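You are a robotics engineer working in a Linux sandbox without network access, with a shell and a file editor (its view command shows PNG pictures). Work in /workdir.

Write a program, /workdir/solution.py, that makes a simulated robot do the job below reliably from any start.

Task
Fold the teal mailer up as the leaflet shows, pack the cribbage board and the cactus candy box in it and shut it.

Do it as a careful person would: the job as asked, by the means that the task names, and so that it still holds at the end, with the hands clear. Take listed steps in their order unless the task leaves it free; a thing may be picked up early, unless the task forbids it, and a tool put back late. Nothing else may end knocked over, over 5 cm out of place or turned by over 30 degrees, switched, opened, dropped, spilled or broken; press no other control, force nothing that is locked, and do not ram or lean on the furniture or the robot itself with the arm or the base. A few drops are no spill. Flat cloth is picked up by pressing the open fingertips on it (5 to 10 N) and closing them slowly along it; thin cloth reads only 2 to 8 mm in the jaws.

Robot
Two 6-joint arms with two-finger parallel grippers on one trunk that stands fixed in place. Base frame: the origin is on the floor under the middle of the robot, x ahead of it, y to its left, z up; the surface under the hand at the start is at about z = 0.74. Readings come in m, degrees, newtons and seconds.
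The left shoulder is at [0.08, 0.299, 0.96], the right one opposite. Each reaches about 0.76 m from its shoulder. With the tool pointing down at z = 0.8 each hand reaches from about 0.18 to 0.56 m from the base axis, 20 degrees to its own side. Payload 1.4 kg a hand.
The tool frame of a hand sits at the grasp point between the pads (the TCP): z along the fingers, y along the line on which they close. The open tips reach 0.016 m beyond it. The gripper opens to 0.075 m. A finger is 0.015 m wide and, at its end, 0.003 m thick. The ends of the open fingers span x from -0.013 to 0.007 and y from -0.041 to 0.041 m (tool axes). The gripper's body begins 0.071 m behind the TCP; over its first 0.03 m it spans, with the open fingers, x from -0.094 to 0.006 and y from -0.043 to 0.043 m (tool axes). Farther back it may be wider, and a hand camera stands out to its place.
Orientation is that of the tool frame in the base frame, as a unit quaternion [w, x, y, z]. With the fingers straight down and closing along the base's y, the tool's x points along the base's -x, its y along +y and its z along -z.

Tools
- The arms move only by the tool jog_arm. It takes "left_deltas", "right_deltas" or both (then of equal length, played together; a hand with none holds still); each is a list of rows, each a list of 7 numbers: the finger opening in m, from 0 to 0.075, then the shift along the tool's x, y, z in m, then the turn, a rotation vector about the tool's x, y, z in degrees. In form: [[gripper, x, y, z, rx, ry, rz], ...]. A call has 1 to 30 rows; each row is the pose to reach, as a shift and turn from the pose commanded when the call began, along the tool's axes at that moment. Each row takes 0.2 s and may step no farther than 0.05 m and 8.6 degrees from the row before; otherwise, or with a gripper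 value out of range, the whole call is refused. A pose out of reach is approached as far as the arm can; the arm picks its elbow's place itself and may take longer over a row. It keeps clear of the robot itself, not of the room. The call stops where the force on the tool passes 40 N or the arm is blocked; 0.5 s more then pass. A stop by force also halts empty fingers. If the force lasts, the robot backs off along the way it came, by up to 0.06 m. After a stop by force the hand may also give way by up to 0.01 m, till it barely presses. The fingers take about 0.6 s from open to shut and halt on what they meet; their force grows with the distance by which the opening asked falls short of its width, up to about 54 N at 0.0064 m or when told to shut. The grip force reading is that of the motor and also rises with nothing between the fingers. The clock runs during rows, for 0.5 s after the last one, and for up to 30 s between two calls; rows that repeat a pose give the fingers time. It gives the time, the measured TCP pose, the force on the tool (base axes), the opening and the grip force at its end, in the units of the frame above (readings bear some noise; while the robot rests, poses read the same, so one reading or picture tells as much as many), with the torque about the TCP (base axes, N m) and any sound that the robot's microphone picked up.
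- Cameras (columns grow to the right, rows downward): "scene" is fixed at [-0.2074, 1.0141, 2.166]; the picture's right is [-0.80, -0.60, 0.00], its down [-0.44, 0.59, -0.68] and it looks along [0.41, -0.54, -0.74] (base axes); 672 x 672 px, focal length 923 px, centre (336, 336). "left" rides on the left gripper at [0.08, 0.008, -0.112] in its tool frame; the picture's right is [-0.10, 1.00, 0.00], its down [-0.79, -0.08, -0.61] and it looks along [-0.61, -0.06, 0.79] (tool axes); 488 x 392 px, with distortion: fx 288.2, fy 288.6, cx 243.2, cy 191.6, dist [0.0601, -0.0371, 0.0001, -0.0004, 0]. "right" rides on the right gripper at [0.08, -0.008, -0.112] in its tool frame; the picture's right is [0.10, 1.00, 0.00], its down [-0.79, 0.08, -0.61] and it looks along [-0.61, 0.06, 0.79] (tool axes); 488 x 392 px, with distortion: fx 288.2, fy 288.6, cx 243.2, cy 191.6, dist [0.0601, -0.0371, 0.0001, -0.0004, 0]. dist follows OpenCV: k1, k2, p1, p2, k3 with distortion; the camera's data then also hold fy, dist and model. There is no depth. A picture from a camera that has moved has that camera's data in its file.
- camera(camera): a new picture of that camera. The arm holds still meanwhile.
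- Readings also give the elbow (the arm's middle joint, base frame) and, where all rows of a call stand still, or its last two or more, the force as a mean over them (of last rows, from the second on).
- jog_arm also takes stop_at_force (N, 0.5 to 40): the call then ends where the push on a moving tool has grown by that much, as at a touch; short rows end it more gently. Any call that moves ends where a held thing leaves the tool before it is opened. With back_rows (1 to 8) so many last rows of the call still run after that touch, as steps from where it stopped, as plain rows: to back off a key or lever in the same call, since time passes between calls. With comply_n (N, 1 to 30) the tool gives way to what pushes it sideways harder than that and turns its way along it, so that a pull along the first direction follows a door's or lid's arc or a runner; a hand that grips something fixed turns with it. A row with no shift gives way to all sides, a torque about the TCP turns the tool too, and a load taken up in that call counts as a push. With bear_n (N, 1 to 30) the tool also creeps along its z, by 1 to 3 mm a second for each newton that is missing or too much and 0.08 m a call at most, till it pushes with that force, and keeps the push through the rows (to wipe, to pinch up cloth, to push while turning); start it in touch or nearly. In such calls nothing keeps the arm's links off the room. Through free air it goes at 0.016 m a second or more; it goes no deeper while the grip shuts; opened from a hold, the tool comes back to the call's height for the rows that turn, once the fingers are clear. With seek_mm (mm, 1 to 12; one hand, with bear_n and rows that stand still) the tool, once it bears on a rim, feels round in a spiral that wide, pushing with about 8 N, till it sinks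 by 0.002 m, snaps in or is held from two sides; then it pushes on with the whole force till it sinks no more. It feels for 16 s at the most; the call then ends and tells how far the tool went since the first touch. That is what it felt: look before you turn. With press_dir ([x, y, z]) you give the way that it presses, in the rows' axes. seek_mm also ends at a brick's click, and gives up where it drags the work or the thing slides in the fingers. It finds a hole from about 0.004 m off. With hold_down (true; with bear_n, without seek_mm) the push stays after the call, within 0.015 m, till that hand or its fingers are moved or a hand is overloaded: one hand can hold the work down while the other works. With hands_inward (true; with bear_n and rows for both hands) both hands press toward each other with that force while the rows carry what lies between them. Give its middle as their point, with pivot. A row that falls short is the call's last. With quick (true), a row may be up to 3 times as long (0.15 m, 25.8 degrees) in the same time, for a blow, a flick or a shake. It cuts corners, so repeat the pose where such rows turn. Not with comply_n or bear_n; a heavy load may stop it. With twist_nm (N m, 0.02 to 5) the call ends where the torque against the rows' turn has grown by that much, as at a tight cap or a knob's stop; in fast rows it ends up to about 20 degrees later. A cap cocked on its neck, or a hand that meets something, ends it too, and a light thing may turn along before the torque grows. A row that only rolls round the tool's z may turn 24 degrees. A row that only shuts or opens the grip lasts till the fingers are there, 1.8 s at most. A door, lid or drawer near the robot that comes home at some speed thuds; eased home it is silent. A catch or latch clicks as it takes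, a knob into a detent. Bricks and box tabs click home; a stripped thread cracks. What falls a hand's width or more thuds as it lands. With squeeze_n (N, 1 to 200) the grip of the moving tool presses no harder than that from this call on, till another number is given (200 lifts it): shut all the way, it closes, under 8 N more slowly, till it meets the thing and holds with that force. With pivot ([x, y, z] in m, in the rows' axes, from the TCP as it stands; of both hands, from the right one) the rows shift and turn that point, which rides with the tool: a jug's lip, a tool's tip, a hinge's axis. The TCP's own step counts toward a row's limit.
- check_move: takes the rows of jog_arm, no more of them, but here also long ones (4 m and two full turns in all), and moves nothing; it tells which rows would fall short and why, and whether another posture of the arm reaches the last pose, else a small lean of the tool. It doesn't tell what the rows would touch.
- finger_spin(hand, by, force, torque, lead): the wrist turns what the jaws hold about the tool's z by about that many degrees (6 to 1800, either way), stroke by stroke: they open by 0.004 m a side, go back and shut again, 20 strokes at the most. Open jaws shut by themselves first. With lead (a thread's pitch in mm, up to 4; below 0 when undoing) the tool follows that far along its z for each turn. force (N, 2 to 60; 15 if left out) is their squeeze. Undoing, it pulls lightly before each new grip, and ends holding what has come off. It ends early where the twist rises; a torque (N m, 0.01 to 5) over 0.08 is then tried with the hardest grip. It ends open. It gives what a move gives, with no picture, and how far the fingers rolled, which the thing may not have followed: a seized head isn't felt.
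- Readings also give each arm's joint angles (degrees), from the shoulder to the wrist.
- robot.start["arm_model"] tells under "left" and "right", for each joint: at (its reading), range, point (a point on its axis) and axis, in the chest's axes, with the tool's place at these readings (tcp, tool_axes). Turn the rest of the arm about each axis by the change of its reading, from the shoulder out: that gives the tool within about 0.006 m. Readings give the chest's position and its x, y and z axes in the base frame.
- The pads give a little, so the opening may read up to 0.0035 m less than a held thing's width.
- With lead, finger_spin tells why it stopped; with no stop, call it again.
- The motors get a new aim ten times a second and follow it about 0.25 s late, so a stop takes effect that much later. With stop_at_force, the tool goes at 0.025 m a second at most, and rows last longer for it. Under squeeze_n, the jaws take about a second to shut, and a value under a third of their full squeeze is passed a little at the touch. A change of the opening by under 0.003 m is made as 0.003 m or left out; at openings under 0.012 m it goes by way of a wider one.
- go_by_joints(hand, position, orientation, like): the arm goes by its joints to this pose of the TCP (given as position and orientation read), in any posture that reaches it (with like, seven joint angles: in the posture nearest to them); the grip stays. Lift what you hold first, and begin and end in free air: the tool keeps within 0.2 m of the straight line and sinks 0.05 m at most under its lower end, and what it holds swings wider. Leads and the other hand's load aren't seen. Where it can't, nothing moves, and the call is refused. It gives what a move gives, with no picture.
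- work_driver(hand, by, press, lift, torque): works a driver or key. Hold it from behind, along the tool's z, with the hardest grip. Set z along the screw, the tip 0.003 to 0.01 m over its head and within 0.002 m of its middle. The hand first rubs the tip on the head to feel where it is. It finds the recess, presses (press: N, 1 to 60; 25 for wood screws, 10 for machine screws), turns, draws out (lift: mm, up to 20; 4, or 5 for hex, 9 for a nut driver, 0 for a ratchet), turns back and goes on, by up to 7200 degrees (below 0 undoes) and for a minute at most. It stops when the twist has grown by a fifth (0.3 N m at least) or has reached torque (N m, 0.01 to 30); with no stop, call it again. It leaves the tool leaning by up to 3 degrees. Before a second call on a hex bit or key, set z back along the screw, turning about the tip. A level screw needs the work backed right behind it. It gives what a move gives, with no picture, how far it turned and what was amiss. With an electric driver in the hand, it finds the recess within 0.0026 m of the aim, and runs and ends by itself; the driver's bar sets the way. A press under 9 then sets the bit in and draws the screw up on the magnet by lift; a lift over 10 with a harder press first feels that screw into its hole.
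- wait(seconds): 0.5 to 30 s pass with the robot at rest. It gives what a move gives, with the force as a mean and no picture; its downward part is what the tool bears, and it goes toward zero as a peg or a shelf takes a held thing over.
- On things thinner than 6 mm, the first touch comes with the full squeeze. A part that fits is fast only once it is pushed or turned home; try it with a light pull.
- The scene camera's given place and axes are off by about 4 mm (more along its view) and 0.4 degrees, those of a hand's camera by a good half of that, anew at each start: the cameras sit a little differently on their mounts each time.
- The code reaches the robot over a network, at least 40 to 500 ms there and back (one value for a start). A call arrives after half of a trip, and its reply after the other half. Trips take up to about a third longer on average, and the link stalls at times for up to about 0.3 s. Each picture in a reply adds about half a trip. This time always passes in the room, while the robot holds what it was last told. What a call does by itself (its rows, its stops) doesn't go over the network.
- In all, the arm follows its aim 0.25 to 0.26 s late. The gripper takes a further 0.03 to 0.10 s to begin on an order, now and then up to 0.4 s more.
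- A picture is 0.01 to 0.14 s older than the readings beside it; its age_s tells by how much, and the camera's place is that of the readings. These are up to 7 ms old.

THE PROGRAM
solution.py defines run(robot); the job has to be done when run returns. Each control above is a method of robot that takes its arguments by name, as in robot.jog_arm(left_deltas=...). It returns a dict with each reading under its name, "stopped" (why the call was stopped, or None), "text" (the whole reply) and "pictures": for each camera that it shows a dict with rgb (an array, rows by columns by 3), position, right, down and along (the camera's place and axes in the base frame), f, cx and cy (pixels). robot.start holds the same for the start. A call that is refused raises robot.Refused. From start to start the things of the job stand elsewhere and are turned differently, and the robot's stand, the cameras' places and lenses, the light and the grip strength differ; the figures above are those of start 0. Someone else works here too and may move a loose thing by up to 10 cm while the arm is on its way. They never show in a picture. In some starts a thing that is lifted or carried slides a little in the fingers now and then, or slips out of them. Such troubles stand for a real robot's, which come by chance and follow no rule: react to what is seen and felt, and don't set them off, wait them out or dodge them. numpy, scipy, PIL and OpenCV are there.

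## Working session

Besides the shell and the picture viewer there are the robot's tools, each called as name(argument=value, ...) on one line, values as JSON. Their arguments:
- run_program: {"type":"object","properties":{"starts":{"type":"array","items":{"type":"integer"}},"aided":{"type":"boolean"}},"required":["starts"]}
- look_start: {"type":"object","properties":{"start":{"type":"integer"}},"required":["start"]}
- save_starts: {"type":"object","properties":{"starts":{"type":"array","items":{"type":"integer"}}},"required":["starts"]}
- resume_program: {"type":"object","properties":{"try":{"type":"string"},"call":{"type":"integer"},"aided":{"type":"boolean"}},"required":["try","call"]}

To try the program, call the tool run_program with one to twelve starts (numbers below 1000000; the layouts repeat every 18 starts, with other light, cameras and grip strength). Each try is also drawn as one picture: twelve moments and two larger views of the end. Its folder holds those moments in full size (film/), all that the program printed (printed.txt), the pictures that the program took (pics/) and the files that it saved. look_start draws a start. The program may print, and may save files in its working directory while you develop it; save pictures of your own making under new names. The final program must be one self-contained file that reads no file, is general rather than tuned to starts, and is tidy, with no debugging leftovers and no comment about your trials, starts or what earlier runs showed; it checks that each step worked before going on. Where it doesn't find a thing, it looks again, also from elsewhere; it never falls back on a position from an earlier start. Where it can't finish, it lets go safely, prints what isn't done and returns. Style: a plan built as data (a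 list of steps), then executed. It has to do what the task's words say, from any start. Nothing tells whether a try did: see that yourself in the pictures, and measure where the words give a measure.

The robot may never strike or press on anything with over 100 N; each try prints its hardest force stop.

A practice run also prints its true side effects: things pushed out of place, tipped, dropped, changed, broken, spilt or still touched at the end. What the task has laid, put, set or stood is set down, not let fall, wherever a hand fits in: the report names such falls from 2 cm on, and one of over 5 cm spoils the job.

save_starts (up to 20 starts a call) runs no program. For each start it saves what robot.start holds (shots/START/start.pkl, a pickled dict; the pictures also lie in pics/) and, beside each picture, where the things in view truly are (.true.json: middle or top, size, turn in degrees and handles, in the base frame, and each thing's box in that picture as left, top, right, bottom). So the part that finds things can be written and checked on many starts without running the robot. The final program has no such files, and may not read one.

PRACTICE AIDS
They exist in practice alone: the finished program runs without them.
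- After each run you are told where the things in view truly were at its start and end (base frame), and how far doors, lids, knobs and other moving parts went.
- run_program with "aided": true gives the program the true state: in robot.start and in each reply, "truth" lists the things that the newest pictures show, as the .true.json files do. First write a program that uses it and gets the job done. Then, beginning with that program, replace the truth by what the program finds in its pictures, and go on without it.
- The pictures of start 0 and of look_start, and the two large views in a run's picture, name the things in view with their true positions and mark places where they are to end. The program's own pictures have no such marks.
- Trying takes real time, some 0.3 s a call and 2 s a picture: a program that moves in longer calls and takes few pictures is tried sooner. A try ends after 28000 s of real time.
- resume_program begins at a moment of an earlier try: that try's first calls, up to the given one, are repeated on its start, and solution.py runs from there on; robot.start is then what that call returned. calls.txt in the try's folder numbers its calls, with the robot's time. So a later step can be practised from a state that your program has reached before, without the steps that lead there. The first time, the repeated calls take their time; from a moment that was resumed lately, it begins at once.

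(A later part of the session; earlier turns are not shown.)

```bash
cd /workdir; cat src/p2.py
```

```text
# ------------------------------------------------------------------------------------------------------------- pictures

class View:
    """A picture without lens distortion.

    `hidden` marks the robot in it, `table` the free table top and `inside` the hollow of the folded mailer. `tint` is
    the table's hue in its light.
    """

    def __init__(self, picture):
        self.focal = np.array([picture['f'], picture.get('fy', picture['f'])])
        self.centre = np.array([picture['cx'], picture['cy']]) - .5
        self.size = np.array(picture['rgb'].shape[1::-1])
        matrix = np.r_[np.c_[np.diag(self.focal), self.centre], [Z]]
        maps = cv2.initUndistortRectifyMap(matrix, np.array(picture.get('dist', np.zeros(5)), float), None, matrix,
                                           tuple(map(int, self.size)), cv2.CV_32FC1)
        self.rgb = cv2.remap(picture['rgb'], *maps, cv2.INTER_CUBIC, borderMode=cv2.BORDER_REPLICATE).astype(np.float32)
        axes = rigid([picture[key] for key in ('right', 'down', 'along')])
        self.mount = frame(axes, 1000 * np.array(picture['position']))
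        self.hand = self.joints = self.table = self.inside = self.tint = None
        self.hidden = np.zeros(self.rgb.shape[:2], bool)

    def pixels(self, local):
        return self.focal * local[..., :2] / np.maximum(local[..., 2:], 1) + self.centre

    def rays(self, pixels):
        return np.insert((np.asarray(pixels, float) - self.centre) / self.focal, 2, 1, -1)

    def on_plane(self, camera, pixels, height):
        rays = self.rays(pixels) @ camera[:3, :3].T
        return camera[:3, 3] + rays * ((height - camera[2, 3]) / np.minimum(rays[:, 2:], -1e-3))

    def paint(self, pose, pieces, scale=1, near=15):
        """The mask of convex pieces whose frame lies at `pose` in the camera's."""
        mask = np.zeros(self.size[::-1] // scale, np.uint8)
        for piece in pieces:
            points = apply(pose, piece)
            if points[:, 2].min() < near:
                a, b = points[points[:, 2] >= near][:, None], points[points[:, 2] < near]
                if not len(a):
                    continue
                cuts = a + (b - a) * (a[..., 2:] - near) / (a[..., 2:] - b[:, 2:])
                points = np.r_[a[:, 0], cuts.reshape(-1, 3)]
            hull = cv2.convexHull((8 * ((self.pixels(points) + .5) / scale - .5)).astype(np.int32))
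            cv2.fillConvexPoly(mask, hull, 1, shift=3)
        return mask

    def hide(self, camera, pieces, margin):
        mask = cv2.dilate(self.paint(inv(camera), pieces), np.ones((2 * margin + 1,) * 2, np.uint8))
        self.hidden |= mask > 0

    def from_above(self, camera, points):
        """The colours at a grid of points of the room, and which of them are in sight."""
        local = apply(inv(camera), points)
        pixels = self.pixels(local).astype(np.float32)
        free = cv2.remap(np.uint8(~self.hidden), pixels, None, cv2.INTER_NEAREST)
        return cv2.remap(self.rgb, pixels, None, cv2.INTER_LINEAR), (free > 0) & (local[..., 2] > 30)


def tealness(rgb):
    return (rgb[..., 1:].min(-1) - rgb[..., 0]) / (rgb.max(-1) + 10)


def is_teal(rgb):
    return tealness(rgb) > .3


def fingertip_pixel(rgb, guess, reach=22):
    """The middle of the last 30 square pixels of a dark fingertip, or None if its background is not plain."""
    def share(patch, finger, ground):
        return (ground - patch) @ (ground - finger) / (norm(ground - finger) ** 2 + 1e-6)

    def grown(mask, size):
        return cv2.dilate(mask, np.ones((size, size), np.uint8))

    left, top = np.round(guess).astype(int) - reach
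    window = rgb[top:top + 2 * reach + 8, left:left + 2 * reach]
    finger = np.median(window[window.max(2) <= np.percentile(window.max(2), 8)], 0)
    ground = np.median(window[:8].reshape(-1, 3), 0)
    labels = cv2.connectedComponents(np.uint8(share(window, finger, ground) > .5))[1]
    if norm(ground - finger) < 40 or not labels[-1].any():
        return None
    mask = np.uint8(labels == np.bincount(labels[-1][labels[-1] > 0]).argmax())
    row, column = rows[0], int(columns[rows <= rows[0] + 1].mean())
    if not (6 <= row <= 2 * reach - 8 and 10 < column < 2 * reach - 10):
        return None
    patch, mask = (image[row - 6:row + 12, column - 10:column + 11] for image in (window, mask))
    ring, core = grown(mask, 9) > grown(mask, 5), grown(1 - mask, 3) == 0
    if core.sum() < 8:
        return None
    cover = share(patch, np.median(patch[core], 0), np.median(patch[ring], 0))
    fine = cv2.resize(cover * grown(mask, 5), None, fx=8, fy=8, interpolation=cv2.INTER_CUBIC) > .5
    end = np.argwhere(fine)[:30 * 64, ::-1]
    if cover[ring].std() > .15 or len(end) < 30 * 64:
        return None
    return (end.mean(0) + .5) / 8 - .5 + (left + column - 10, top + row - 6)


def teal_edges(view, pixels, normals, ranges):
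    """For each point, up to three offsets along its normal at which teal ends; 1000 where there are fewer."""
    half = np.ceil(ranges.max()) + 4
    offsets = np.arange(-half, half + .1, .5)
    at = (pixels[:, None] + normals[:, None] * offsets[:, None]).T[::-1]
    red, green, blue = np.moveaxis(view.rgb, 2, 0)
    amount, teal, hidden = (map_coordinates(image, at, order=1, cval=np.nan).T for image in (
        np.maximum((green + blue) / 2 - red, 0), tealness(view.rgb), np.float32(view.hidden)))
    drop = np.nan_to_num((amount[:, 4:-8] - amount[:, 8:-4]) / (np.maximum(amount[:, :-12], amount[:, 2:-10]) + 10))
    beyond = np.minimum(np.minimum(teal[:, 8:-4], teal[:, 10:-2]), teal[:, 12:])
    offsets = offsets[6:-6]
    good = (drop > .2) & (teal[:, 1:-11] > .3) & (beyond < .3) & (hidden[:, 6:-6] < .5)
    good &= (drop >= np.roll(drop, 1, 1)) & (drop > np.roll(drop, -1, 1)) & (abs(offsets) <= ranges[:, None] + .5)
    best = np.argsort(-drop * good, 1)[:, :3].clip(1, len(offsets) - 2)
    before, peak, after = (np.take_along_axis(drop, best + k, 1) for k in (-1, 0, 1))
    fraction = np.clip(.5 * (before - after) / np.minimum(before - 2 * peak + after, -1e-6), -1, 1)
    return np.where(np.take_along_axis(good, best, 1), offsets[best] + fraction / 2 + .3, 1000)


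def consensus(jacobian, offsets, tolerance, random, count=300):
    """The unknowns, each of unit spread, that put most edge points on one of their offsets."""
    u, s, v = np.linalg.svd(jacobian, full_matrices=False)
    size = int(np.clip((s > 2 * tolerance).sum(), 1, 16))
    basis = u[:, :size] * s[:size]
    guesses, spreads = np.zeros((count, size)), np.tile(np.eye(size), (count, 1, 1))
    found = np.flatnonzero(offsets.min(1) < 500)
    for _ in range(2 * size + 8):
        pick = random.choice(found, count)
        gain = np.einsum('nij,nj->ni', spreads, basis[pick])
        variance = (gain * basis[pick]).sum(1, keepdims=True) + tolerance ** 2
        error = offsets[pick] - (guesses * basis[pick]).sum(1, keepdims=True)
        choice = (error ** 2 / variance / 2 - random.gumbel(size=error.shape)).argmin(1)
        error = np.take_along_axis(error, choice[:, None], 1)
        weight = gain / variance * (error ** 2 < 9 * variance)
        guesses += weight * error
        spreads -= weight[:, :, None] * gain[:, None]
    misses = abs(offsets[found] - (guesses @ basis[found].T)[..., None]).min(2)
    scores = np.exp(-(misses / tolerance) ** 2 / 2).sum(1) - .7 * (guesses ** 2).sum(1)
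    return v[:size].T @ guesses[scores.argmax()]


class Matcher:
    """Scores places of a shape by the pixels of its colour that it covers, less the other pixels that it covers.

    Its `flanks` may lie in the shade, so other pixels do not count against them.
    """

    def __init__(self, views, cameras, masks, shape, flanks=(), scale=2):
        self.views, self.cameras, self.masks = views, cameras, masks
        self.shape, self.flanks, self.scale = shape, flanks, scale
        self.votes = [cv2.resize(np.float32(2 * mask - 1) * ~view.hidden, tuple(map(int, view.size // scale)),
                                 interpolation=cv2.INTER_AREA) for view, mask in zip(views, masks)]

    def cover(self, place):
        """The score, and the number of pixels in sight, of the shape at x, y, yaw and height."""
        total = np.zeros(2)
        for view, camera, votes in zip(self.views, self.cameras, self.votes):
            pose = inv(camera) @ lying(*place)
            shape, flanks = (view.paint(pose, pieces, self.scale) > 0 for pieces in (self.shape, self.flanks))
            under = votes[shape | flanks & (votes > 0)]
            total += under.sum(), np.count_nonzero(under)
        return total

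    def seeds(self, random, count, height=TABLE):
        """Random places at which the colour shows on the table."""
        points = np.concatenate([
            view.on_plane(camera, np.argwhere(mask & view.table & ~view.hidden)[:, ::-1], height + 10)
            for view, camera, mask in zip(self.views, self.cameras, self.masks)])
        if not len(points):
            return []
        return np.c_[random.choice(points[:, :2], count), random.uniform(-180, 180, count), [height] * count]

    def best(self, random, places, steps, brood, rounds=9):
        """The best place near any of `places`, by ever shorter random `steps` from the best of each heading."""
        scored = [(self.cover(place)[0], *place) for place in places]
        for k in range(rounds):
            leaders = {wrap(entry[3]) // 24: entry for entry in sorted(scored)}
            parents = np.array(sorted(leaders.values(), reverse=True)[:max(1, 10 - 2 * k)])[:, 1:]
            trials = random.choice(parents, brood) + random.normal(0, .7 ** k, (brood, len(steps))) @ steps
            scored += [(self.cover(place)[0], *place) for place in trials]
        return np.array(max(scored)[1:])


# --------------------------------------------------------------------------------------------------------- the estimate

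class Estimate:
    """Kalman filter on the arms' errors, the mailer's place, its creases and the scene camera's error.

    An arm's error is: joint offsets, a twist at the hand, a twist at the shoulder, and a twist that fades as it moves.
    """
    ARMS = {-1: slice(0, 24), 1: slice(24, 48)}
    BOX, ANGLES, SCENE = slice(48, 54), slice(54, 70), slice(70, 76)
    PLAY = np.r_[1, 1, 1, rad([.2] * 3)]

    def __init__(self):
        arm = np.r_[rad([1.5, 2, 2, 3, 3, 3]), 3, 3, 3, rad([.4, .4, 1]), 12, 12, 12, rad([.3, .7, .3]), self.PLAY]
        self.state = np.zeros(76)
        self.state[50] = TABLE
        self.fixed = ()
        self.cov = np.diag(np.r_[arm, arm, 5, 5, 2, rad([.1, .1, 1] + [.2] * 16), 3, 3, 6, rad([.3] * 3)] ** 2)

    def copy(self):
        other = Estimate()
        other.state, other.cov, other.fixed = self.state.copy(), self.cov.copy(), self.fixed
        return other

    @property
    def box(self):
        values = self.state[self.BOX]
        return frame(rot(values[5] * Z) @ rot([*values[3:5], 0]), values[:3])

    @property
    def angles(self):
        return dict(zip(CREASES, np.degrees(self.state[self.ANGLES])))

    def doubt(self, crease):
        index = self.ANGLES.start + CREASES.index(crease)
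        return np.degrees(np.sqrt(self.cov[index, index]))

    def expect(self, crease, angle, doubt):
        index = self.ANGLES.start + CREASES.index(crease)
        self.cov[index], self.cov[:, index] = 0, 0
        self.state[index], self.cov[index, index] = rad(angle), rad(doubt) ** 2

    def fix(self, crease, angle):
        """Notes that a crease is locked."""
        self.expect(crease, angle, 1)
        self.fixed += (crease,)

    def move_box(self, mm, degrees, place=None):
        """Allows for an unseen slide of the mailer, to `place` if that is given."""
        if place is not None:
            self.state[[48, 49, 53]] = *place[:2], rad(place[2])
        self.cov[[48, 49, 53], [48, 49, 53]] += mm ** 2, mm ** 2, rad(degrees) ** 2

    def shaken(self):
        """A copy that allows for the small slides and bends which any touch may bring."""
        other, up = self.copy(), [crease for crease, angle in self.angles.items() if angle > 20]
        other.move_box(3, 1.5)
        doubts = [.2 if crease in self.fixed else 6 if crease in up else 3 * any(rides_on(crease, wall) for wall in up)
                  for crease in CREASES]
        other.cov[self.ANGLES, self.ANGLES] += np.diag(rad(doubts) ** 2)
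        return other

    def move_arm(self, side, travel):
        kept = .98 * np.exp(-travel / rad(60))
        part = slice(self.ARMS[side].start + 18, self.ARMS[side].stop)
        self.state[part] *= kept
        self.cov[part] *= kept
        self.cov[:, part] *= kept
        self.cov[part, part] += np.diag(self.PLAY ** 2 * (1 - kept ** 2))

    def fingertips(self, hand, q):
        error = self.state[self.ARMS[hand.side]]
        shoulder = shift(hand.arm.points[0])
        return (shoulder @ twist(error[12:18]) @ inv(shoulder) @ hand.arm.forward(q + error[:6])
                @ twist(error[6:12] + error[18:]))

    def camera(self, view):
        if view.hand is None:
            return view.mount @ twist(self.state[self.SCENE])
        return self.fingertips(view.hand, view.joints) @ view.mount

    def camera_jacobian(self, view):
        jacobian, back = np.zeros((6, len(self.state))), inv(self.camera(view))
        part = self.SCENE if view.hand is None else self.ARMS[view.hand.side]
        for index in range(part.start, part.stop):
            self.state[index] += 1e-5
            step = back @ self.camera(view)
            self.state[index] -= 1e-5
            jacobian[:, index] = np.r_[step[:3, 3], step[2, 1], step[0, 2], step[1, 0]] / 1e-5
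        return jacobian

    def outline(self, view):
        """Where teal should end in a picture: pixels, their outward normals, and how those move with the state."""
        camera, box, angles = self.camera(view), self.box, self.angles
        eye, owner, crease = camera[:3, 3], OUTLINE[:, 0].astype(int), OUTLINE[:, 5] > 0
        frames = np.array([box @ panel_frame(angles, name) for name in PANELS])
        axes, origins = frames[owner, :3, :3], frames[owner, :3, 3]
        facing = np.sign(((eye - origins) * axes[..., 2]).sum(1) - CARD / 2)
        points = np.einsum('kij,kj->ki', axes, np.c_[OUTLINE[:, 1:3], CARD / 2 * (1 + facing * ~crease)]) + origins
        outward = np.einsum('kij,kj->ki', axes[..., :2], OUTLINE[:, 3:5])
        across = unit(np.cross(np.cross(axes[..., 2], outward), points - eye))
        across *= np.sign((across * outward).sum(1, keepdims=True))
        points += across * CARD / 2 * crease[:, None]
        local, side = apply(inv(camera), points), across @ camera[:3, :3]
        pixels, normals = view.pixels(local), unit(side[:, :2])
        gradient = across * view.focal[0] / np.maximum(local[:, 2:] * norm(side[:, :2], axis=1, keepdims=True), 1)

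        rays = points + 3 * across / norm(gradient, axis=1, keepdims=True) - eye
        behind = np.full(len(points), np.inf)
        for k, panel in enumerate(PANELS.values()):
            start, ways = apply(inv(frames[k]), eye), rays @ frames[k, :3, :3]
            for face in (0, CARD):
                t = (face - start[2]) / (ways[:, 2] + 1e-9)
                hits = (t > 0) & (owner != k) & (outside(panel, start + t[:, None] * ways) < 0)
                behind[hits] = np.minimum(behind, (t - 1) * norm(rays, axis=1))[hits]
        cut_shows = (-CARD * facing * (gradient * axes[..., 2]).sum(1) > 1.5) & ~crease
        usable = np.isinf(behind) | cut_shows & (behind > 4)
        usable &= (local[:, 2] > 30) & (abs((unit(points - eye) * axes[..., 2]).sum(1)) > .15)
        usable &= ((pixels > 6) & (pixels < view.size - 7)).all(1)
        usable[usable] = ~view.hidden[tuple(np.round(pixels[usable]).astype(int).T[::-1])]

        points, gradient = points[usable], gradient[usable]
        wrench = np.c_[gradient @ camera[:3, :3], np.cross(points - eye, gradient) @ camera[:3, :3]]
        jacobian = -wrench @ self.camera_jacobian(view)
        jacobian[:, self.BOX] = np.c_[gradient, np.cross(points - box[:3, 3], gradient) @ box[:3, :3]]
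        for k, name in enumerate(CREASES):
            pivot, axis = apply(frames[k + 1], PANELS[name].pivot), frames[k + 1, :3, :3] @ PANELS[name].axis
            jacobian[:, self.ANGLES.start + k] = RIDES[owner[usable], k] * (np.cross(points - pivot, gradient) @ axis)
        return pixels[usable], normals[usable], jacobian

    def fitted(self, view, random):
        """The estimate after a picture, with the numbers of outline points that were found and that were due."""
        new, info, root = self.copy(), np.linalg.inv(self.cov), np.linalg.cholesky(self.cov)
        for cap in (50, 25, 10, 4, 2.5, 2):
            pixels, normals, jacobian = new.outline(view)
            if len(pixels) < 10:
                return self, 0, len(pixels)
            spread = norm(jacobian @ root, axis=1)
            if cap > 10 and 6 * spread.max() < cap:
                continue
            offsets = teal_edges(view, pixels, normals, np.clip(3.5 * spread, 2, cap))
            if (offsets.min(1) < 500).sum() < 10:
                return self, 0, len(pixels)
            home, step, tolerance = self.state - new.state, np.zeros(len(info)), max(cap / 15, .8)
            if cap >= 10:
                step = home + root @ consensus(jacobian @ root, offsets - (jacobian @ home)[:, None], tolerance, random)
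            for slack in (2, 1.4, 1):
                nearest = abs(offsets - (jacobian @ step)[:, None]).argmin(1)
                chosen = offsets[np.arange(len(offsets)), nearest]
                misses = chosen - jacobian @ step
                weights = (abs(misses) < 20) / (1 + (misses / slack / tolerance) ** 2) ** 2 / max(1, tolerance) ** 2
                normal = info + jacobian.T @ (jacobian * weights[:, None])
                step = np.linalg.solve(normal, jacobian.T @ (weights * chosen) + info @ home)
            new.state += step
        cov = np.linalg.inv(normal)
        new.cov = (cov + cov.T) / 2
        return new, int((abs(misses) < 1.2).sum()), len(pixels)
```

```bash
cd /workdir; sed -n 1,330p src/p3.py
```

```text
# ---------------------------------------------------------------------------------------------- the table and the items

def hue(rgb):
    """0 for red to 1 for yellow."""
    return (rgb[..., 1] - rgb[..., 2]) / np.maximum(rgb[..., 0] - rgb[..., 2], 1)


def is_warm(rgb):
    return (rgb[..., 0] > 50) & (rgb[..., 0] > 1.07 * rgb[..., 2]) & (hue(rgb) > .3) & (hue(rgb) < 1.1)


def is_brown(rgb):
    return is_warm(rgb) & (rgb[..., 0] > 1.3 * rgb[..., 2]) & (hue(rgb) < .75)


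def is_table(rgb, tint):
    return is_brown(rgb) & (abs(hue(rgb) - tint) < .08)


def filled(mask, size):
    return cv2.morphologyEx(np.uint8(mask), cv2.MORPH_CLOSE, np.ones((size, size), np.uint8)) > 0


def pale_wood(view):
    """Pixels that are yellower and brighter than the table, or brown in the mailer: all of them, and the sure ones."""
    rgb, table = view.rgb, np.float32(view.table & is_table(view.rgb, view.tint))
    around = cv2.blur(rgb[..., 1] * table, (121, 121)) / (cv2.blur(table, (121, 121)) + 1e-6)
    yellow = is_warm(rgb) & ((hue(rgb) > view.tint + .07) | (rgb[..., 0] > 250)) & (rgb[..., 2] > .4 * rgb[..., 0])
    shaded = view.inside & (rgb[..., 0] > rgb[..., 1]) & (rgb[..., 1] > rgb[..., 2] + 6)
    return (yellow & (rgb[..., 1] > ratio * around) | shaded for ratio in (1.3, 1.45))


def pink(view):
    """Pixels that may be pink, and those that surely are."""
    red, green, blue = np.moveaxis(view.rgb, 2, 0)
    return (red > 1.12 * green + 8) & (blue > green), (red > 1.3 * green + 10) & (blue > 1.12 * green + 3)


class Item:
    """A box-shaped thing to pack. `place` is its x, y and yaw in the room, `floor` the height of its underside."""

    def __init__(self, name, size, colour):
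        self.name, self.size, self.colour = name, np.array(size), colour
        self.top, self.shape = ([block(*np.outer(size[:2], (-.5, .5)), zs)] for zs in (size[2:], (0, size[2])))
        self.place, self.floor, self.packed = None, TABLE, False

    @property
    def pose(self):
        return lying(*self.place, self.floor)

    @property
    def side(self):
        return -1 if self.place[1] > 0 else 1

    def mask(self, view, camera):
        """The patches of its colour that are not too large or too small for it, with their holes filled."""
        maybe, sure = self.colour(view)
        maybe = np.uint8(filled(maybe & view.table & ~view.hidden, 3))
        maybe = cv2.morphologyEx(maybe, cv2.MORPH_OPEN, np.ones((3, 3)))
        mask, largest = np.zeros_like(maybe), self.size * (1 + 45 / (camera[2, 3] - TABLE)) ** 2 + 40
        for border in cv2.findContours(maybe, cv2.RETR_EXTERNAL, cv2.CHAIN_APPROX_SIMPLE)[0]:
            hull = cv2.convexHull(border)
            width, length = sorted(cv2.minAreaRect(np.float32(view.on_plane(camera, hull[:, 0], TABLE + 15)[:, :2]))[1])
            patch = cv2.fillConvexPoly(np.zeros_like(mask), hull, 1)
            if 12 < width < largest[1] and length < largest[0] and sure[patch > 0].mean() > .15:
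                mask |= patch
        return mask > 0

    def distance(self, points):
        return norm(np.maximum(abs(apply(inv(lying(*self.place)), points)[..., :2]) - self.size[:2] / 2, 0), axis=-1)


def table_edge(tops, places, axis, default):
    """The first place, going outward along an axis of pictures from above, at which the table ends in a long line."""
    order = np.argsort(abs(places - 600 * (axis == 0)))
    votes = seen = np.zeros(len(places) - 6)
    for rgb, sight, table in tops:
        rgb, sight, table = (np.moveaxis(image, axis, 0)[order] for image in (np.log(rgb + 20), sight, table))
        sharp, lasting = norm(rgb[2:-4] - rgb[4:-2], axis=2) > .2, norm(rgb[:-6] - rgb[6:], axis=2) > .25
        clear = table[:-6] & sight[6:]
        votes, seen = votes + (clear & sharp & lasting).sum(1), seen + clear.sum(1)
    ends = places[order][3:-3][(votes > 20) & (votes > .5 * seen)]
    return ends[0] if len(ends) else default


def stand_corner(tops, xs, ys, default):
    """The near left corner of the leaflet's stand: the end of the line where the table meets white card."""
    bare = np.any([table for _, _, table in tops], 0)
    border = []
    for rgb, sight, table in tops:
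        white = sight & (rgb.min(2) > .75 * rgb.max(2)) & (rgb.min(2) > 90)
        rows, columns = np.nonzero(table[:-8] & ~white[1:-7] & white[2:-6] & white[3:-5] & ~bare[8:])
        border += list(zip(xs[rows + 2], ys[columns]))
    if len(border) < 25:
        return default
    border = np.array(border)
    lines = (abs(border @ (1, slope) - x) < 8 for slope in np.arange(-.15, .151, .025) for x in xs)
    foot = border[max(lines, key=np.count_nonzero)]
    foot = foot[(abs(foot[:, 1, None] - foot[:, 1]) < 30).sum(1) > 5]
    foot = foot[foot[:, 1].argsort()]
    foot = max(np.split(foot, np.flatnonzero(np.diff(foot[:, 1]) > 120) + 1), key=len)
    if len(foot) < 20:
        return default
    end = foot[:, 1].max()
    return np.array([np.median(foot[foot[:, 1] > end - 100, 0]) - 5, end + 10.])


class Room:
    """What limits the work: the table's edges, the leaflet's stand and the robot's own shelf."""
    LEAN, STAND_LENGTH = rad(35), 360

    def __init__(self):
        self.front, self.left, self.right = 150, 580, -580
        self.stand = np.array([900., -700])
        self.berth = 0

    def measure(self, views, cameras):
        def tops(xs, ys):
            points = np.stack([*np.meshgrid(xs, ys, indexing='ij'), np.full((len(xs), len(ys)), TABLE)], -1)
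            for view, camera in zip(views, cameras):
                rgb, sight = view.from_above(camera, points)
                yield rgb, sight & ~is_teal(rgb), sight & is_table(rgb, view.tint)

        xs = np.arange(130, 370, 5)
        self.front = table_edge(tops(xs, np.arange(-440, 440, 5)), xs, 0, self.front)
        xs, ys = np.arange(self.front + 20, self.front + 260, 5), np.arange(380, 600, 5)
        self.left = table_edge(tops(xs, ys), ys, 1, self.left)
        self.right = table_edge(tops(xs, -ys), -ys, 1, self.right)
        xs, ys = np.arange(380, 780, 5), np.arange(-600, 200, 5)
        self.stand = stand_corner(list(tops(xs, ys)), xs, ys, self.stand)

    def table_in(self, view, camera):
        """The part of a picture that shows the table top, up to the height of what lies on it."""
        x, y = self.stand
        top = self.STAND_LENGTH * np.array([np.sin(self.LEAN), 0, np.cos(self.LEAN)])
        foot = block((x, x + top[0]), (y, y - 430), [TABLE])
        table = block((self.front, 790), (self.right, self.left), (TABLE, TABLE + 20))
        return view.paint(inv(camera), [table]) > view.paint(inv(camera), [np.r_[foot, foot[:2] + top]])

    def stand_distance(self, points):
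        x, z = points[..., 0] - self.stand[0], points[..., 2] - TABLE
        sin, cos = np.sin(self.LEAN), np.cos(self.LEAN)
        gaps = np.stack([z * sin - x * cos, x * sin + z * cos - self.STAND_LENGTH, points[..., 1] - self.stand[1]])
        return norm(np.maximum(gaps, 0), axis=0) + np.minimum(gaps.max(0), 0)

    def clearance(self, balls):
        shelf = norm(np.maximum(np.maximum(SHELF.min(0) - balls[:, :3], balls[:, :3] - SHELF.max(0)), 0), axis=1)
        shoulders = norm([balls[:, 0] - 80, abs(balls[:, 1]) - 300, np.maximum(abs(balls[:, 2] - 940) - 30, 0)], axis=0)
        return (np.min([shelf - self.berth, shoulders - 45, self.stand_distance(balls[:, :3])], 0) - balls[:, 3]).min()


def card_clearance(balls, box, angles):
    """The least distance of balls from the mailer and the table."""
    least = balls[:, 2] - TABLE
    for name, panel in PANELS.items():
        local = apply(inv(box @ panel_frame(angles, name)), balls[:, :3])
        least = np.minimum(least, np.hypot(np.maximum(outside(panel, local), 0), local[:, 2] - CARD / 2))
    return (least - balls[:, 3]).min()


def ball_clearance(a, b):
    return (cdist(a[:, :3], b[:, :3]) - a[:, 3:] - b[:, 3]).min()


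# ------------------------------------------------------------------------------------------------------------ the hands

class Hand:
    """One arm. Its joints are soft, so forces are made by sending it beyond the pose at which it is to stand."""
    STIFFNESS = 1000 * np.array([80, 80, 80, 10, 10, 10])
    FRICTION = rad([.22, .65, .55, .4, .4, .37])
    UPPER_ARM = 8

    def __init__(self, job, name, side):
        self.job, self.name, self.side = job, name, side
        self.arm = Arm(job.reading, name)
        self.sent, self.sent_gap = self.read_pose(), self.opening
        self.sag, self.snag, self.heading = np.zeros((3, 6))
        self.grip = self.load = None
        self.bend = 90
        self.mount_errors = []
        self.pictured_at = self.joints()
        self.relax()

    def relax(self):
        """Forgets what was planned and takes the measured pose as the one at which to stand."""
        self.target, self.gap = self.joints(), self.sent_gap
        self.force, self.torque, self.contact = np.zeros((3, 3))

    @property
    def other(self):
        return self.job.hands[-self.side]

    @property
    def opening(self):
        return 1000 * self.job.reading[self.name + '_finger_gap']

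    def read_pose(self):
        w, x, y, z = self.job.reading[self.name + '_orientation']
        position = 1000 * np.array(self.job.reading[self.name + '_position'])
        return frame(Rotation.from_quat([x, y, z, w]).as_matrix(), position) @ TIP

    def joints(self):
        return self.arm.solve(self.read_pose(), rad(self.job.reading[self.name + '_joint angles'])[Arm.JOINTS])[0]

    def at(self, q=None):
        """The true pose in the room, now or at other joint angles."""
        return self.job.estimate.fingertips(self, self.joints() if q is None else q)

    def goal(self, base=None):
        """The pose at which the hand is to stand, in the mailer's frame."""
        return inv(self.job.box if base is None else base) @ self.at(self.target)

    def point(self, spot=(0, 0, 0)):
        """Where a spot of the hand is, in the mailer's frame."""
        return apply(inv(self.job.box) @ self.at(), spot)

    def aim(self, camera, lean_x, lean_y):
        """An orientation given for the left hand, mirrored for the right one."""
        return aim(camera, lean_x, lean_y) if self.side < 0 else aim(180 - camera, -lean_x, lean_y)

    def solve(self, goal, q=None):
        q = self.arm.solve(goal)[0] if q is None else q
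        for _ in range(2):
            q, miss = self.arm.solve(self.arm.forward(q) @ inv(self.at(q)) @ goal, q)
        return q, miss

    def loaded(self, q, force, torque=(0, 0, 0)):
        return q + np.r_[force, torque] @ self.arm.jacobian(q, self.contact)[1] / self.STIFFNESS

    def joint_margin(self, q):
        return np.degrees(min((q - self.arm.low).min(), (self.arm.high - q).min(), q[2] - rad(20)))

    def balls(self, q, gap):
        """The hand and the arm below the elbow."""
        cloud = apply(self.at(q), hand_cloud(self.side, 15 * round(gap / 15)))
        return np.r_[np.insert(cloud, 3, 2, 1), self.arm.links(q)[self.UPPER_ARM:]]

    def plan(self, path=None, gap=None, force=None, torque=None, base=None, speed=30, rate=6, rows=None, hold=1,
             learn=True):
        """Rows of pose and gap that follow `path`, `speed` mm and `rate` degrees a row, or so many `rows` a pose.

        Poses, forces and torques are given in `base`, by default the mailer's frame. Gaps and forces may be lists
        like the path. With `learn`, a move without force also measures how the joints lag.
        """
        base = self.job.box if base is None else base
        gaps = np.ravel(self.gap if gap is None else gap)
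        gaps = np.r_[self.gap if np.ndim(gap) else gaps[0], gaps]
        if path is None and force is None:
            self.gap = gaps[-1]
            return self, [(self.sent, self.gap)] * (1 + hold), False
        start = self.at(self.target)
        poses = [start, *([start] if path is None else base @ np.reshape(path, (-1, 4, 4)))]
        forces = [self.force, *([self.force] if force is None else np.reshape(force, (-1, 3)) @ base[:3, :3].T)]
        torques = [self.torque, self.torque if torque is None else base[:3, :3] @ torque]
        keys = [[values[min(k, len(values) - 1)] for values in (poses, gaps, forces, torques)]
                for k in range(max(len(poses), len(forces)))]
        result, q, heading, snag = [], self.target, self.heading, self.snag
        for a, b in zip(keys, keys[1:]):
            count = rows or int(max(*apart(a[0], b[0]) / (speed, rate), norm(b[2] - a[2]) / 2.5) - 1e-3) + 1
            for t in np.arange(1, count + 1) / count:
                width, push, twist_ = ((1 - t) * u + t * v for u, v in zip(a[1:], b[1:]))
                last, (q, miss) = q, self.solve(blend(a[0], b[0], t), q)
                if miss > 6:
                    raise Trouble(f'the {self.name} hand cannot reach')
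                heading = np.clip(heading + (q - last) / rad(.15), -1, 1)
                snag = snag * np.exp(-abs(q - last) / rad(12))
                wanted = self.loaded(q, push, twist_) + self.sag + snag + self.FRICTION * heading
                result.append((self.arm.forward(np.clip(wanted, self.arm.low + .005, self.arm.high - .005)), width))
        self.target, self.heading, self.snag = q, heading, snag
        _, self.gap, self.force, self.torque = keys[-1]
        return self, result + result[-1:] * hold, learn and not self.force.any() and not self.grip

    def learn(self):
        """Splits the joints' miss into a lasting part, the sag, and a part that holds only nearby, the snag."""
        miss = np.clip(self.target - self.joints(), -rad(1.5), rad(1.5))
        self.sag, self.snag = np.clip((self.sag + .15 * miss, self.snag + .55 * miss), -rad(2), rad(2))

    def go(self, *args, **options):
        self.job.send(self.plan(*args, **options))

    def route(self, goal, gap, base=None):
        """Poses in the room on a way by the joints to `goal` that keeps clear of everything."""
        job, goal = self.job, (self.job.box if base is None else base) @ goal
        end, miss = self.solve(goal)
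        if miss > 20:
            raise Trouble(f'the {self.name} hand cannot reach')
        others, box, angles = self.other.balls(self.other.target, self.other.gap), job.box, job.angles

        def clearance(q):
            balls = self.balls(q, max(gap, self.gap))
            return min(card_clearance(balls, box, angles), job.room.clearance(balls), ball_clearance(balls, others))

        def sampled(stops, step):
            return [a + (b - a) * t for a, b in zip(stops, stops[1:])
                    for t in np.linspace(0, 1, 2 + int(abs(b - a).max() / rad(step)))[1:]]

        def cost(stops):
            way = sampled(stops, 5)
            wanted = [min(30, *(room + 1.2 * np.degrees(abs(q - near).max()) for near, room in ends)) for q in way]
            return len(way), sum(max(0, want - clearance(q)) ** 2 for q, want in zip(way, wanted)) / 10

        ends = [(q, clearance(q) - 3) for q in (self.target, end)]
        best = [self.target, end]
        length, danger = cost(best)
        hub = self.solve(shift((90, 0, -145) if self.load else 0) @ rest_pose(self))[0]
        backed = [self.solve(drawn_back(self.at(q), 50), q)[0] for q in best]
        for trial in range(30):
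            if danger < 1 or danger < 8 and trial > 6:
                break
            share = job.random.uniform(.2, 1.1)
            via = (1 - share) * (self.target + (end - self.target) * job.random.random()) + share * hub
            via = np.clip(via + job.random.normal(0, rad(trial / 2), 6), self.arm.low + .1, self.arm.high - .1)
            stops = [self.target, *backed[:trial % 2], via, *backed[1:1 + trial // 2 % 2], end]
            if sum(result := cost(stops)) < length + danger:
                best, (length, danger) = stops, result
        return [self.at(q) for q in sampled(best, 12)]

    def travel(self, goal, gap=None, base=None):
        gap = self.gap if gap is None else gap
        self.go(self.route(goal, gap, base), gap, base=ROOM, speed=42, rate=8)

    def look(self, needed=False):
        return self.job.look(self, needed)

    def calibrate_mount(self, view):
        """Sets the camera's place on the hand by where the open fingertips show in its picture."""
        if self.opening > 74.5 and len(self.mount_errors) < 5:
            guesses = view.pixels(apply(inv(view.mount), [(6.3, y, -3.4) for y in (-38.75, 38.75)]))
```

```bash
cd /workdir; sed -n 330,600p src/p3.py
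```

```text
            guesses = view.pixels(apply(inv(view.mount), [(6.3, y, -3.4) for y in (-38.75, 38.75)]))
            pixels = [fingertip_pixel(view.rgb, guess) for guess in guesses]
            if all(pixel is not None for pixel in pixels):
                rays = view.rays(pixels) @ view.mount[:3, :3].T
                rays /= rays[:, 2:]
                middle = view.mount[:3, 3] + rays.mean(0) * 77.5 / norm(rays[0] - rays[1])
                self.mount_errors.append((6.3, .7, -3.4) - middle)
        if self.mount_errors:
            view.mount[:3, 3] += np.median(self.mount_errors, 0)


def shortfall(margins):
    return (np.maximum(1 - np.array(margins), 0) ** 2).sum()


def rest_pose(hand):
    return put((290, -310 * hand.side, TABLE + 190), aim(180))


def viewpoint(target, orientation, distance):
    """The hand's pose from which its camera sees `target` above the fingertips."""
    return put(target, orientation, np.array([80, 0, -128]) + distance * turn(Y, -20) @ Z)


# -------------------------------------------------------------------------------------------------------------- the job

def merit(fit):
    _, found, due = fit
    return 2 * found - due


class Job:
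    """The robot, what is known of the scene, and the ways to move and to look that all steps share."""

    def __init__(self, robot):
        self.robot, self.reading, self.sounds = robot, robot.start, ''
        self.random = np.random.default_rng(0)
        self.estimate = Estimate()
        self.hands = {side: Hand(self, name, side) for name, side in (('left', -1), ('right', 1))}
        self.left, self.right = self.hands.values()
        self.items = {item.name: item for item in (Item('cribbage board', (115, 42, 17), pale_wood),
                                                   Item('candy box', (95, 55, 19), pink))}
        self.room = Room()
        self.done, self.firmly = set(), False

    @property
    def box(self):
        return self.estimate.box

    @property
    def angles(self):
        return self.estimate.angles

    @property
    def is_folded(self):
        return {'left top', 'right top'} <= set(self.estimate.fixed)

    def call(self, tool, **arguments):
        try:
            reply = getattr(self.robot, tool)(**arguments)
        except self.robot.Refused as refusal:
            raise Trouble(f'refused: {refusal}') from refusal
        self.reading = {**self.reading, **reply}
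        self.sounds += reply.get('heard', '')
        return reply

    def wait(self, seconds):
        self.call('wait', seconds=seconds)

    def give_up(self, why):
        for hand in self.hands.values():
            hand.relax()
        raise Trouble(why)

    def play(self, rows):
        """One call of the robot for rows of {hand: (pose, gap)}, if it can follow them all."""
        deltas = {}
        for hand in rows[0]:
            steps = [TIP @ inv(hand.sent) @ row[hand][0] @ inv(TIP) for row in rows]
            deltas[hand.name + '_deltas'] = [
                np.r_[np.clip(row[hand][1], 0, 75) / 1000, step[:3, 3] / 1000, np.degrees(rotvec(step))].tolist()
                for row, step in zip(rows, steps)]
        if objection := re.search(r'row \d+: ([^;]*); short by', self.call('check_move', **deltas)['text']):
            self.room.berth += 6
            self.give_up(objection.group(1))
        reply = self.call('jog_arm', **deltas)
        for hand in rows[0]:
            hand.sent, hand.sent_gap = rows[-1][hand]
        return reply

    def send(self, *plans):
        """Plays the rows that the hands have planned, together."""
        count = max(len(rows) for _, rows, _ in plans)
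        ways = {hand: rows + rows[-1:] * (count - len(rows)) for hand, rows, _ in plans}
        pending = [{hand: rows[k] for hand, rows in ways.items()} for k in range(count)]
        while pending:
            last = {hand: hand.sent for hand in pending[0]}
            for k, row in enumerate(pending):
                size = max((apart(last[h] @ inv(TIP), row[h][0] @ inv(TIP)) / (47, 8.3)).max() for h in row)
                if size > 1:
                    row = {h: (blend(last[h], row[h][0], 1 / np.ceil(size)), row[h][1]) for h in row}
                    pending.insert(k, row)
                last = {hand: row[hand][0] for hand in row}
            batch = list(takewhile(lambda row: all(apart(h.sent, row[h][0])[1] < 165 for h in row), pending[:30]))
            reply = self.play(batch)
            if not reply['stopped']:
                pending = pending[len(batch):]
                continue
            still = {hand: (hand.sent, hand.gap) for hand in self.hands.values()}
            for hand in self.hands.values():
                hand.sent = hand.read_pose()
            if 'held thing' not in reply['text'] or any(hand.load for hand in ways):
                self.give_up(f'a move was stopped: {reply["stopped"]}')
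            row = int(re.search(r'stopped in row (\d+)', reply['text']).group(1))
            pending = [{**still, **rest} for rest in pending[min(row, len(pending) - 1):]]
        for hand, _, learn in plans:
            if learn:
                hand.learn()

    def view(self, hand=None, reply=None):
        """A picture of a hand's camera or, without a hand, of the scene camera."""
        name = hand.name if hand else 'scene'
        view = View((reply or self.call('camera', camera=name))['pictures'][name])
        if hand:
            view.hand, view.joints, view.mount = hand, hand.joints(), inv(hand.read_pose()) @ view.mount
            hand.calibrate_mount(view)
            view.hide(view.mount, hand_shape(hand.side, hand.opening)[:-2], 4)
        camera = self.estimate.camera(view)
        view.hide(camera, [SHELF], 5)
        ball = np.r_[np.eye(3), -np.eye(3), block(*[(-.6, .6)] * 3)]
        for each in self.hands.values():
            view.hide(camera, [b[:3] + b[3] * ball for b in each.arm.links(each.joints())], 5)
            if each is not hand:
                view.hide(inv(each.at()) @ camera, hand_shape(each.side, each.opening), 5)
            if each.load:
                item, grasp = each.load
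                view.hide(grasp @ inv(each.at()) @ camera, item.shape, 8)
        view.table = self.room.table_in(view, camera)
        view.inside = view.paint(inv(camera) @ self.box, [HOLLOW] * self.is_folded) > 0
        middle = view.paint(inv(camera), [block((290, 600), (-450, 450), [TABLE])]) > view.hidden
        hues = hue(view.rgb[middle & is_brown(view.rgb)])
        view.tint = np.median(hues) if len(hues) else .5
        return view

    def fit(self, views, estimate):
        """An estimate after those of the pictures that bear it out, and the outline points found and due in all."""
        total, joints = np.zeros(2), {hand: hand.pictured_at for hand in self.hands.values()}
        for view in views:
            estimate = estimate.copy()
            if view.hand:
                estimate.move_arm(view.hand.side, norm(view.joints - joints[view.hand]))
                joints[view.hand] = view.joints
            best, found, due = first = estimate.fitted(view, self.random)
            if due > 20 and found < .75 * due:
                best, found, due = max(first, *(estimate.fitted(view, self.random) for _ in range(2)), key=merit)
            estimate = best if found >= max(15, .5 * due) else estimate
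            total += found, due
        return estimate, *total

    def take_in(self, *views):
        """Updates the estimate if the pictures bear it out, and tells whether they do."""
        estimate, found, due = plain = self.fit(views, self.estimate)
        if found < .8 * due:
            estimate, found, due = max(plain, self.fit(views, self.estimate.shaken()), key=merit)
        if found < max(15, .5 * due):
            return False
        self.estimate = estimate
        for view in views:
            if view.hand:
                view.hand.pictured_at = view.joints
        return True

    def find_mailer(self, views, anywhere=False):
        """Searches the pictures for the mailer, near its last place or anywhere; tells whether it was found."""
        cameras, masks = [self.estimate.camera(view) for view in views], [is_teal(view.rgb) for view in views]
        matcher, before = Matcher(views, cameras, masks, mailer_shape(self.angles)), self.estimate
        near = np.r_[place_of(self.box), TABLE] + self.random.normal(0, (50, 50, 15, 0), (150, 4))
        seeds = matcher.seeds(self.random, 500) if anywhere else near
        if len(seeds):
            self.estimate = before.shaken()
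            place = matcher.best(self.random, seeds, np.diag([35, 35, 10, 0]), 120 if anywhere else 40)
            self.estimate.move_box(20, 5, place)
            if self.take_in(*views):
                return True
        self.estimate = before
        return False

    def find_item(self, item, views, floor=TABLE, near=False):
        """Searches the pictures for an item; tells whether it was found.

        From `near`, its size in the picture gives its height too, which makes up for the error of a stretched arm.
        """
        pairs = zip(views, map(self.estimate.camera, views))
        sights = [(view, camera, mask) for view, camera in pairs if (mask := item.mask(view, camera)).any()]
        if not sights:
            return False
        matcher = Matcher(*zip(*sights), item.top, item.shape, 1 if near else 2)
        place = matcher.best(self.random, matcher.seeds(self.random, 250, floor), np.diag([15, 15, 12, 0]), 50)
        if near:
            ray = np.insert(lying(*place)[:3, 3] - sights[0][1][:3, 3], 2, 0)
            place = matcher.best(self.random, [place], np.r_[np.diag([5, 5, 3, 0]), [ray / 8]], 60)
        score, seen = matcher.cover(place)
        if seen < 80 or score < .25 * seen:
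            return False
        if item.place is not None:
            place[2] = item.place[2] + wrap(2 * (place[2] - item.place[2])) / 2
        item.place, item.floor = place[:3], place[3]
        item.packed = self.is_folded and (abs(apply(inv(self.box), item.pose[:3, 3])[:2]) < (45, 35)).all()
        return True

    def look(self, hand, needed=False):
        """Corrects the estimate from a hand's camera. If the mailer has been moved, the step begins again."""
        view = self.view(hand)
        if self.take_in(view):
            return True
        before = self.box
        if self.find_mailer([view, self.view(hand.other), self.view()]):
            if (apart(before, self.box) > (25, 12)).any():
                raise Trouble('the mailer is not where it was')
            return True
        if needed:
            raise Trouble('the mailer is not to be seen')
        return False

    def inspect(self, hands, *outcomes):
        """Adopts the outcome, a dict of crease: (angle, doubt), that new pictures bear out best.

        The first outcome is the likeliest.
        """
        views, results = [self.view(hand) for hand in hands], []
        for outcome in outcomes:
            estimate = self.estimate.shaken()
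            for crease, belief in outcome.items():
                estimate.expect(crease, *belief)
            results.append((merit(self.fit(views, estimate)) + 8 * (not results), estimate))
        _, self.estimate = max(results, key=lambda result: result[0])
        if not (self.take_in(*views) or self.find_mailer(views) or self.find_mailer(views, anywhere=True)):
            raise Trouble('the mailer does not look as it should')

    def strain(self, base, stages, solved=None):
        """How badly poses suit the arms and the room. A stage is a list of (hand, pose, force) that occur together."""
        solved, margins = {} if solved is None else solved, []
        for k, stage in enumerate(stages):
            bodies = []
            for hand, pose, force in stage:
                q, miss = hand.solve(base @ pose, solved.get((k, hand)))
                solved[k, hand] = q if miss < 1 else None
                bodies.append(hand.balls(q, 15))
                joints = min(hand.joint_margin(q), hand.joint_margin(hand.loaded(q, base[:3, :3] @ force)))
                margins += [(joints - miss) / 7, self.room.clearance(bodies[-1]) / 18]
            if len(bodies) == 2:
                margins.append((ball_clearance(*bodies) - self.room.berth) / 12)
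        return shortfall(margins)

    def best_place(self, usual, stages, supports=()):
        """The mailer's x, y and yaw, near the usual ones, that suit those stages and have `supports` on the table."""
        scale, solved, shape = np.array([50, 50, 15]), {}, np.concatenate(mailer_shape(self.angles))

        def cost(step):
            box = lying(*usual + scale * step)
            margins = [(apply(box, (*point, 0))[0] - self.room.front) / 15 for point in supports]
            margins.append(self.room.stand_distance(apply(box, shape)).min() / 20)
            return self.strain(box, stages, solved) + shortfall(margins) + .15 * step @ step

        options = dict(initial_simplex=np.r_[[0 * X], .5 * np.eye(3)], xatol=.08, fatol=.02, maxfev=70)
        return usual + scale * minimize(cost, np.zeros(3), method='Nelder-Mead', options=options).x
```

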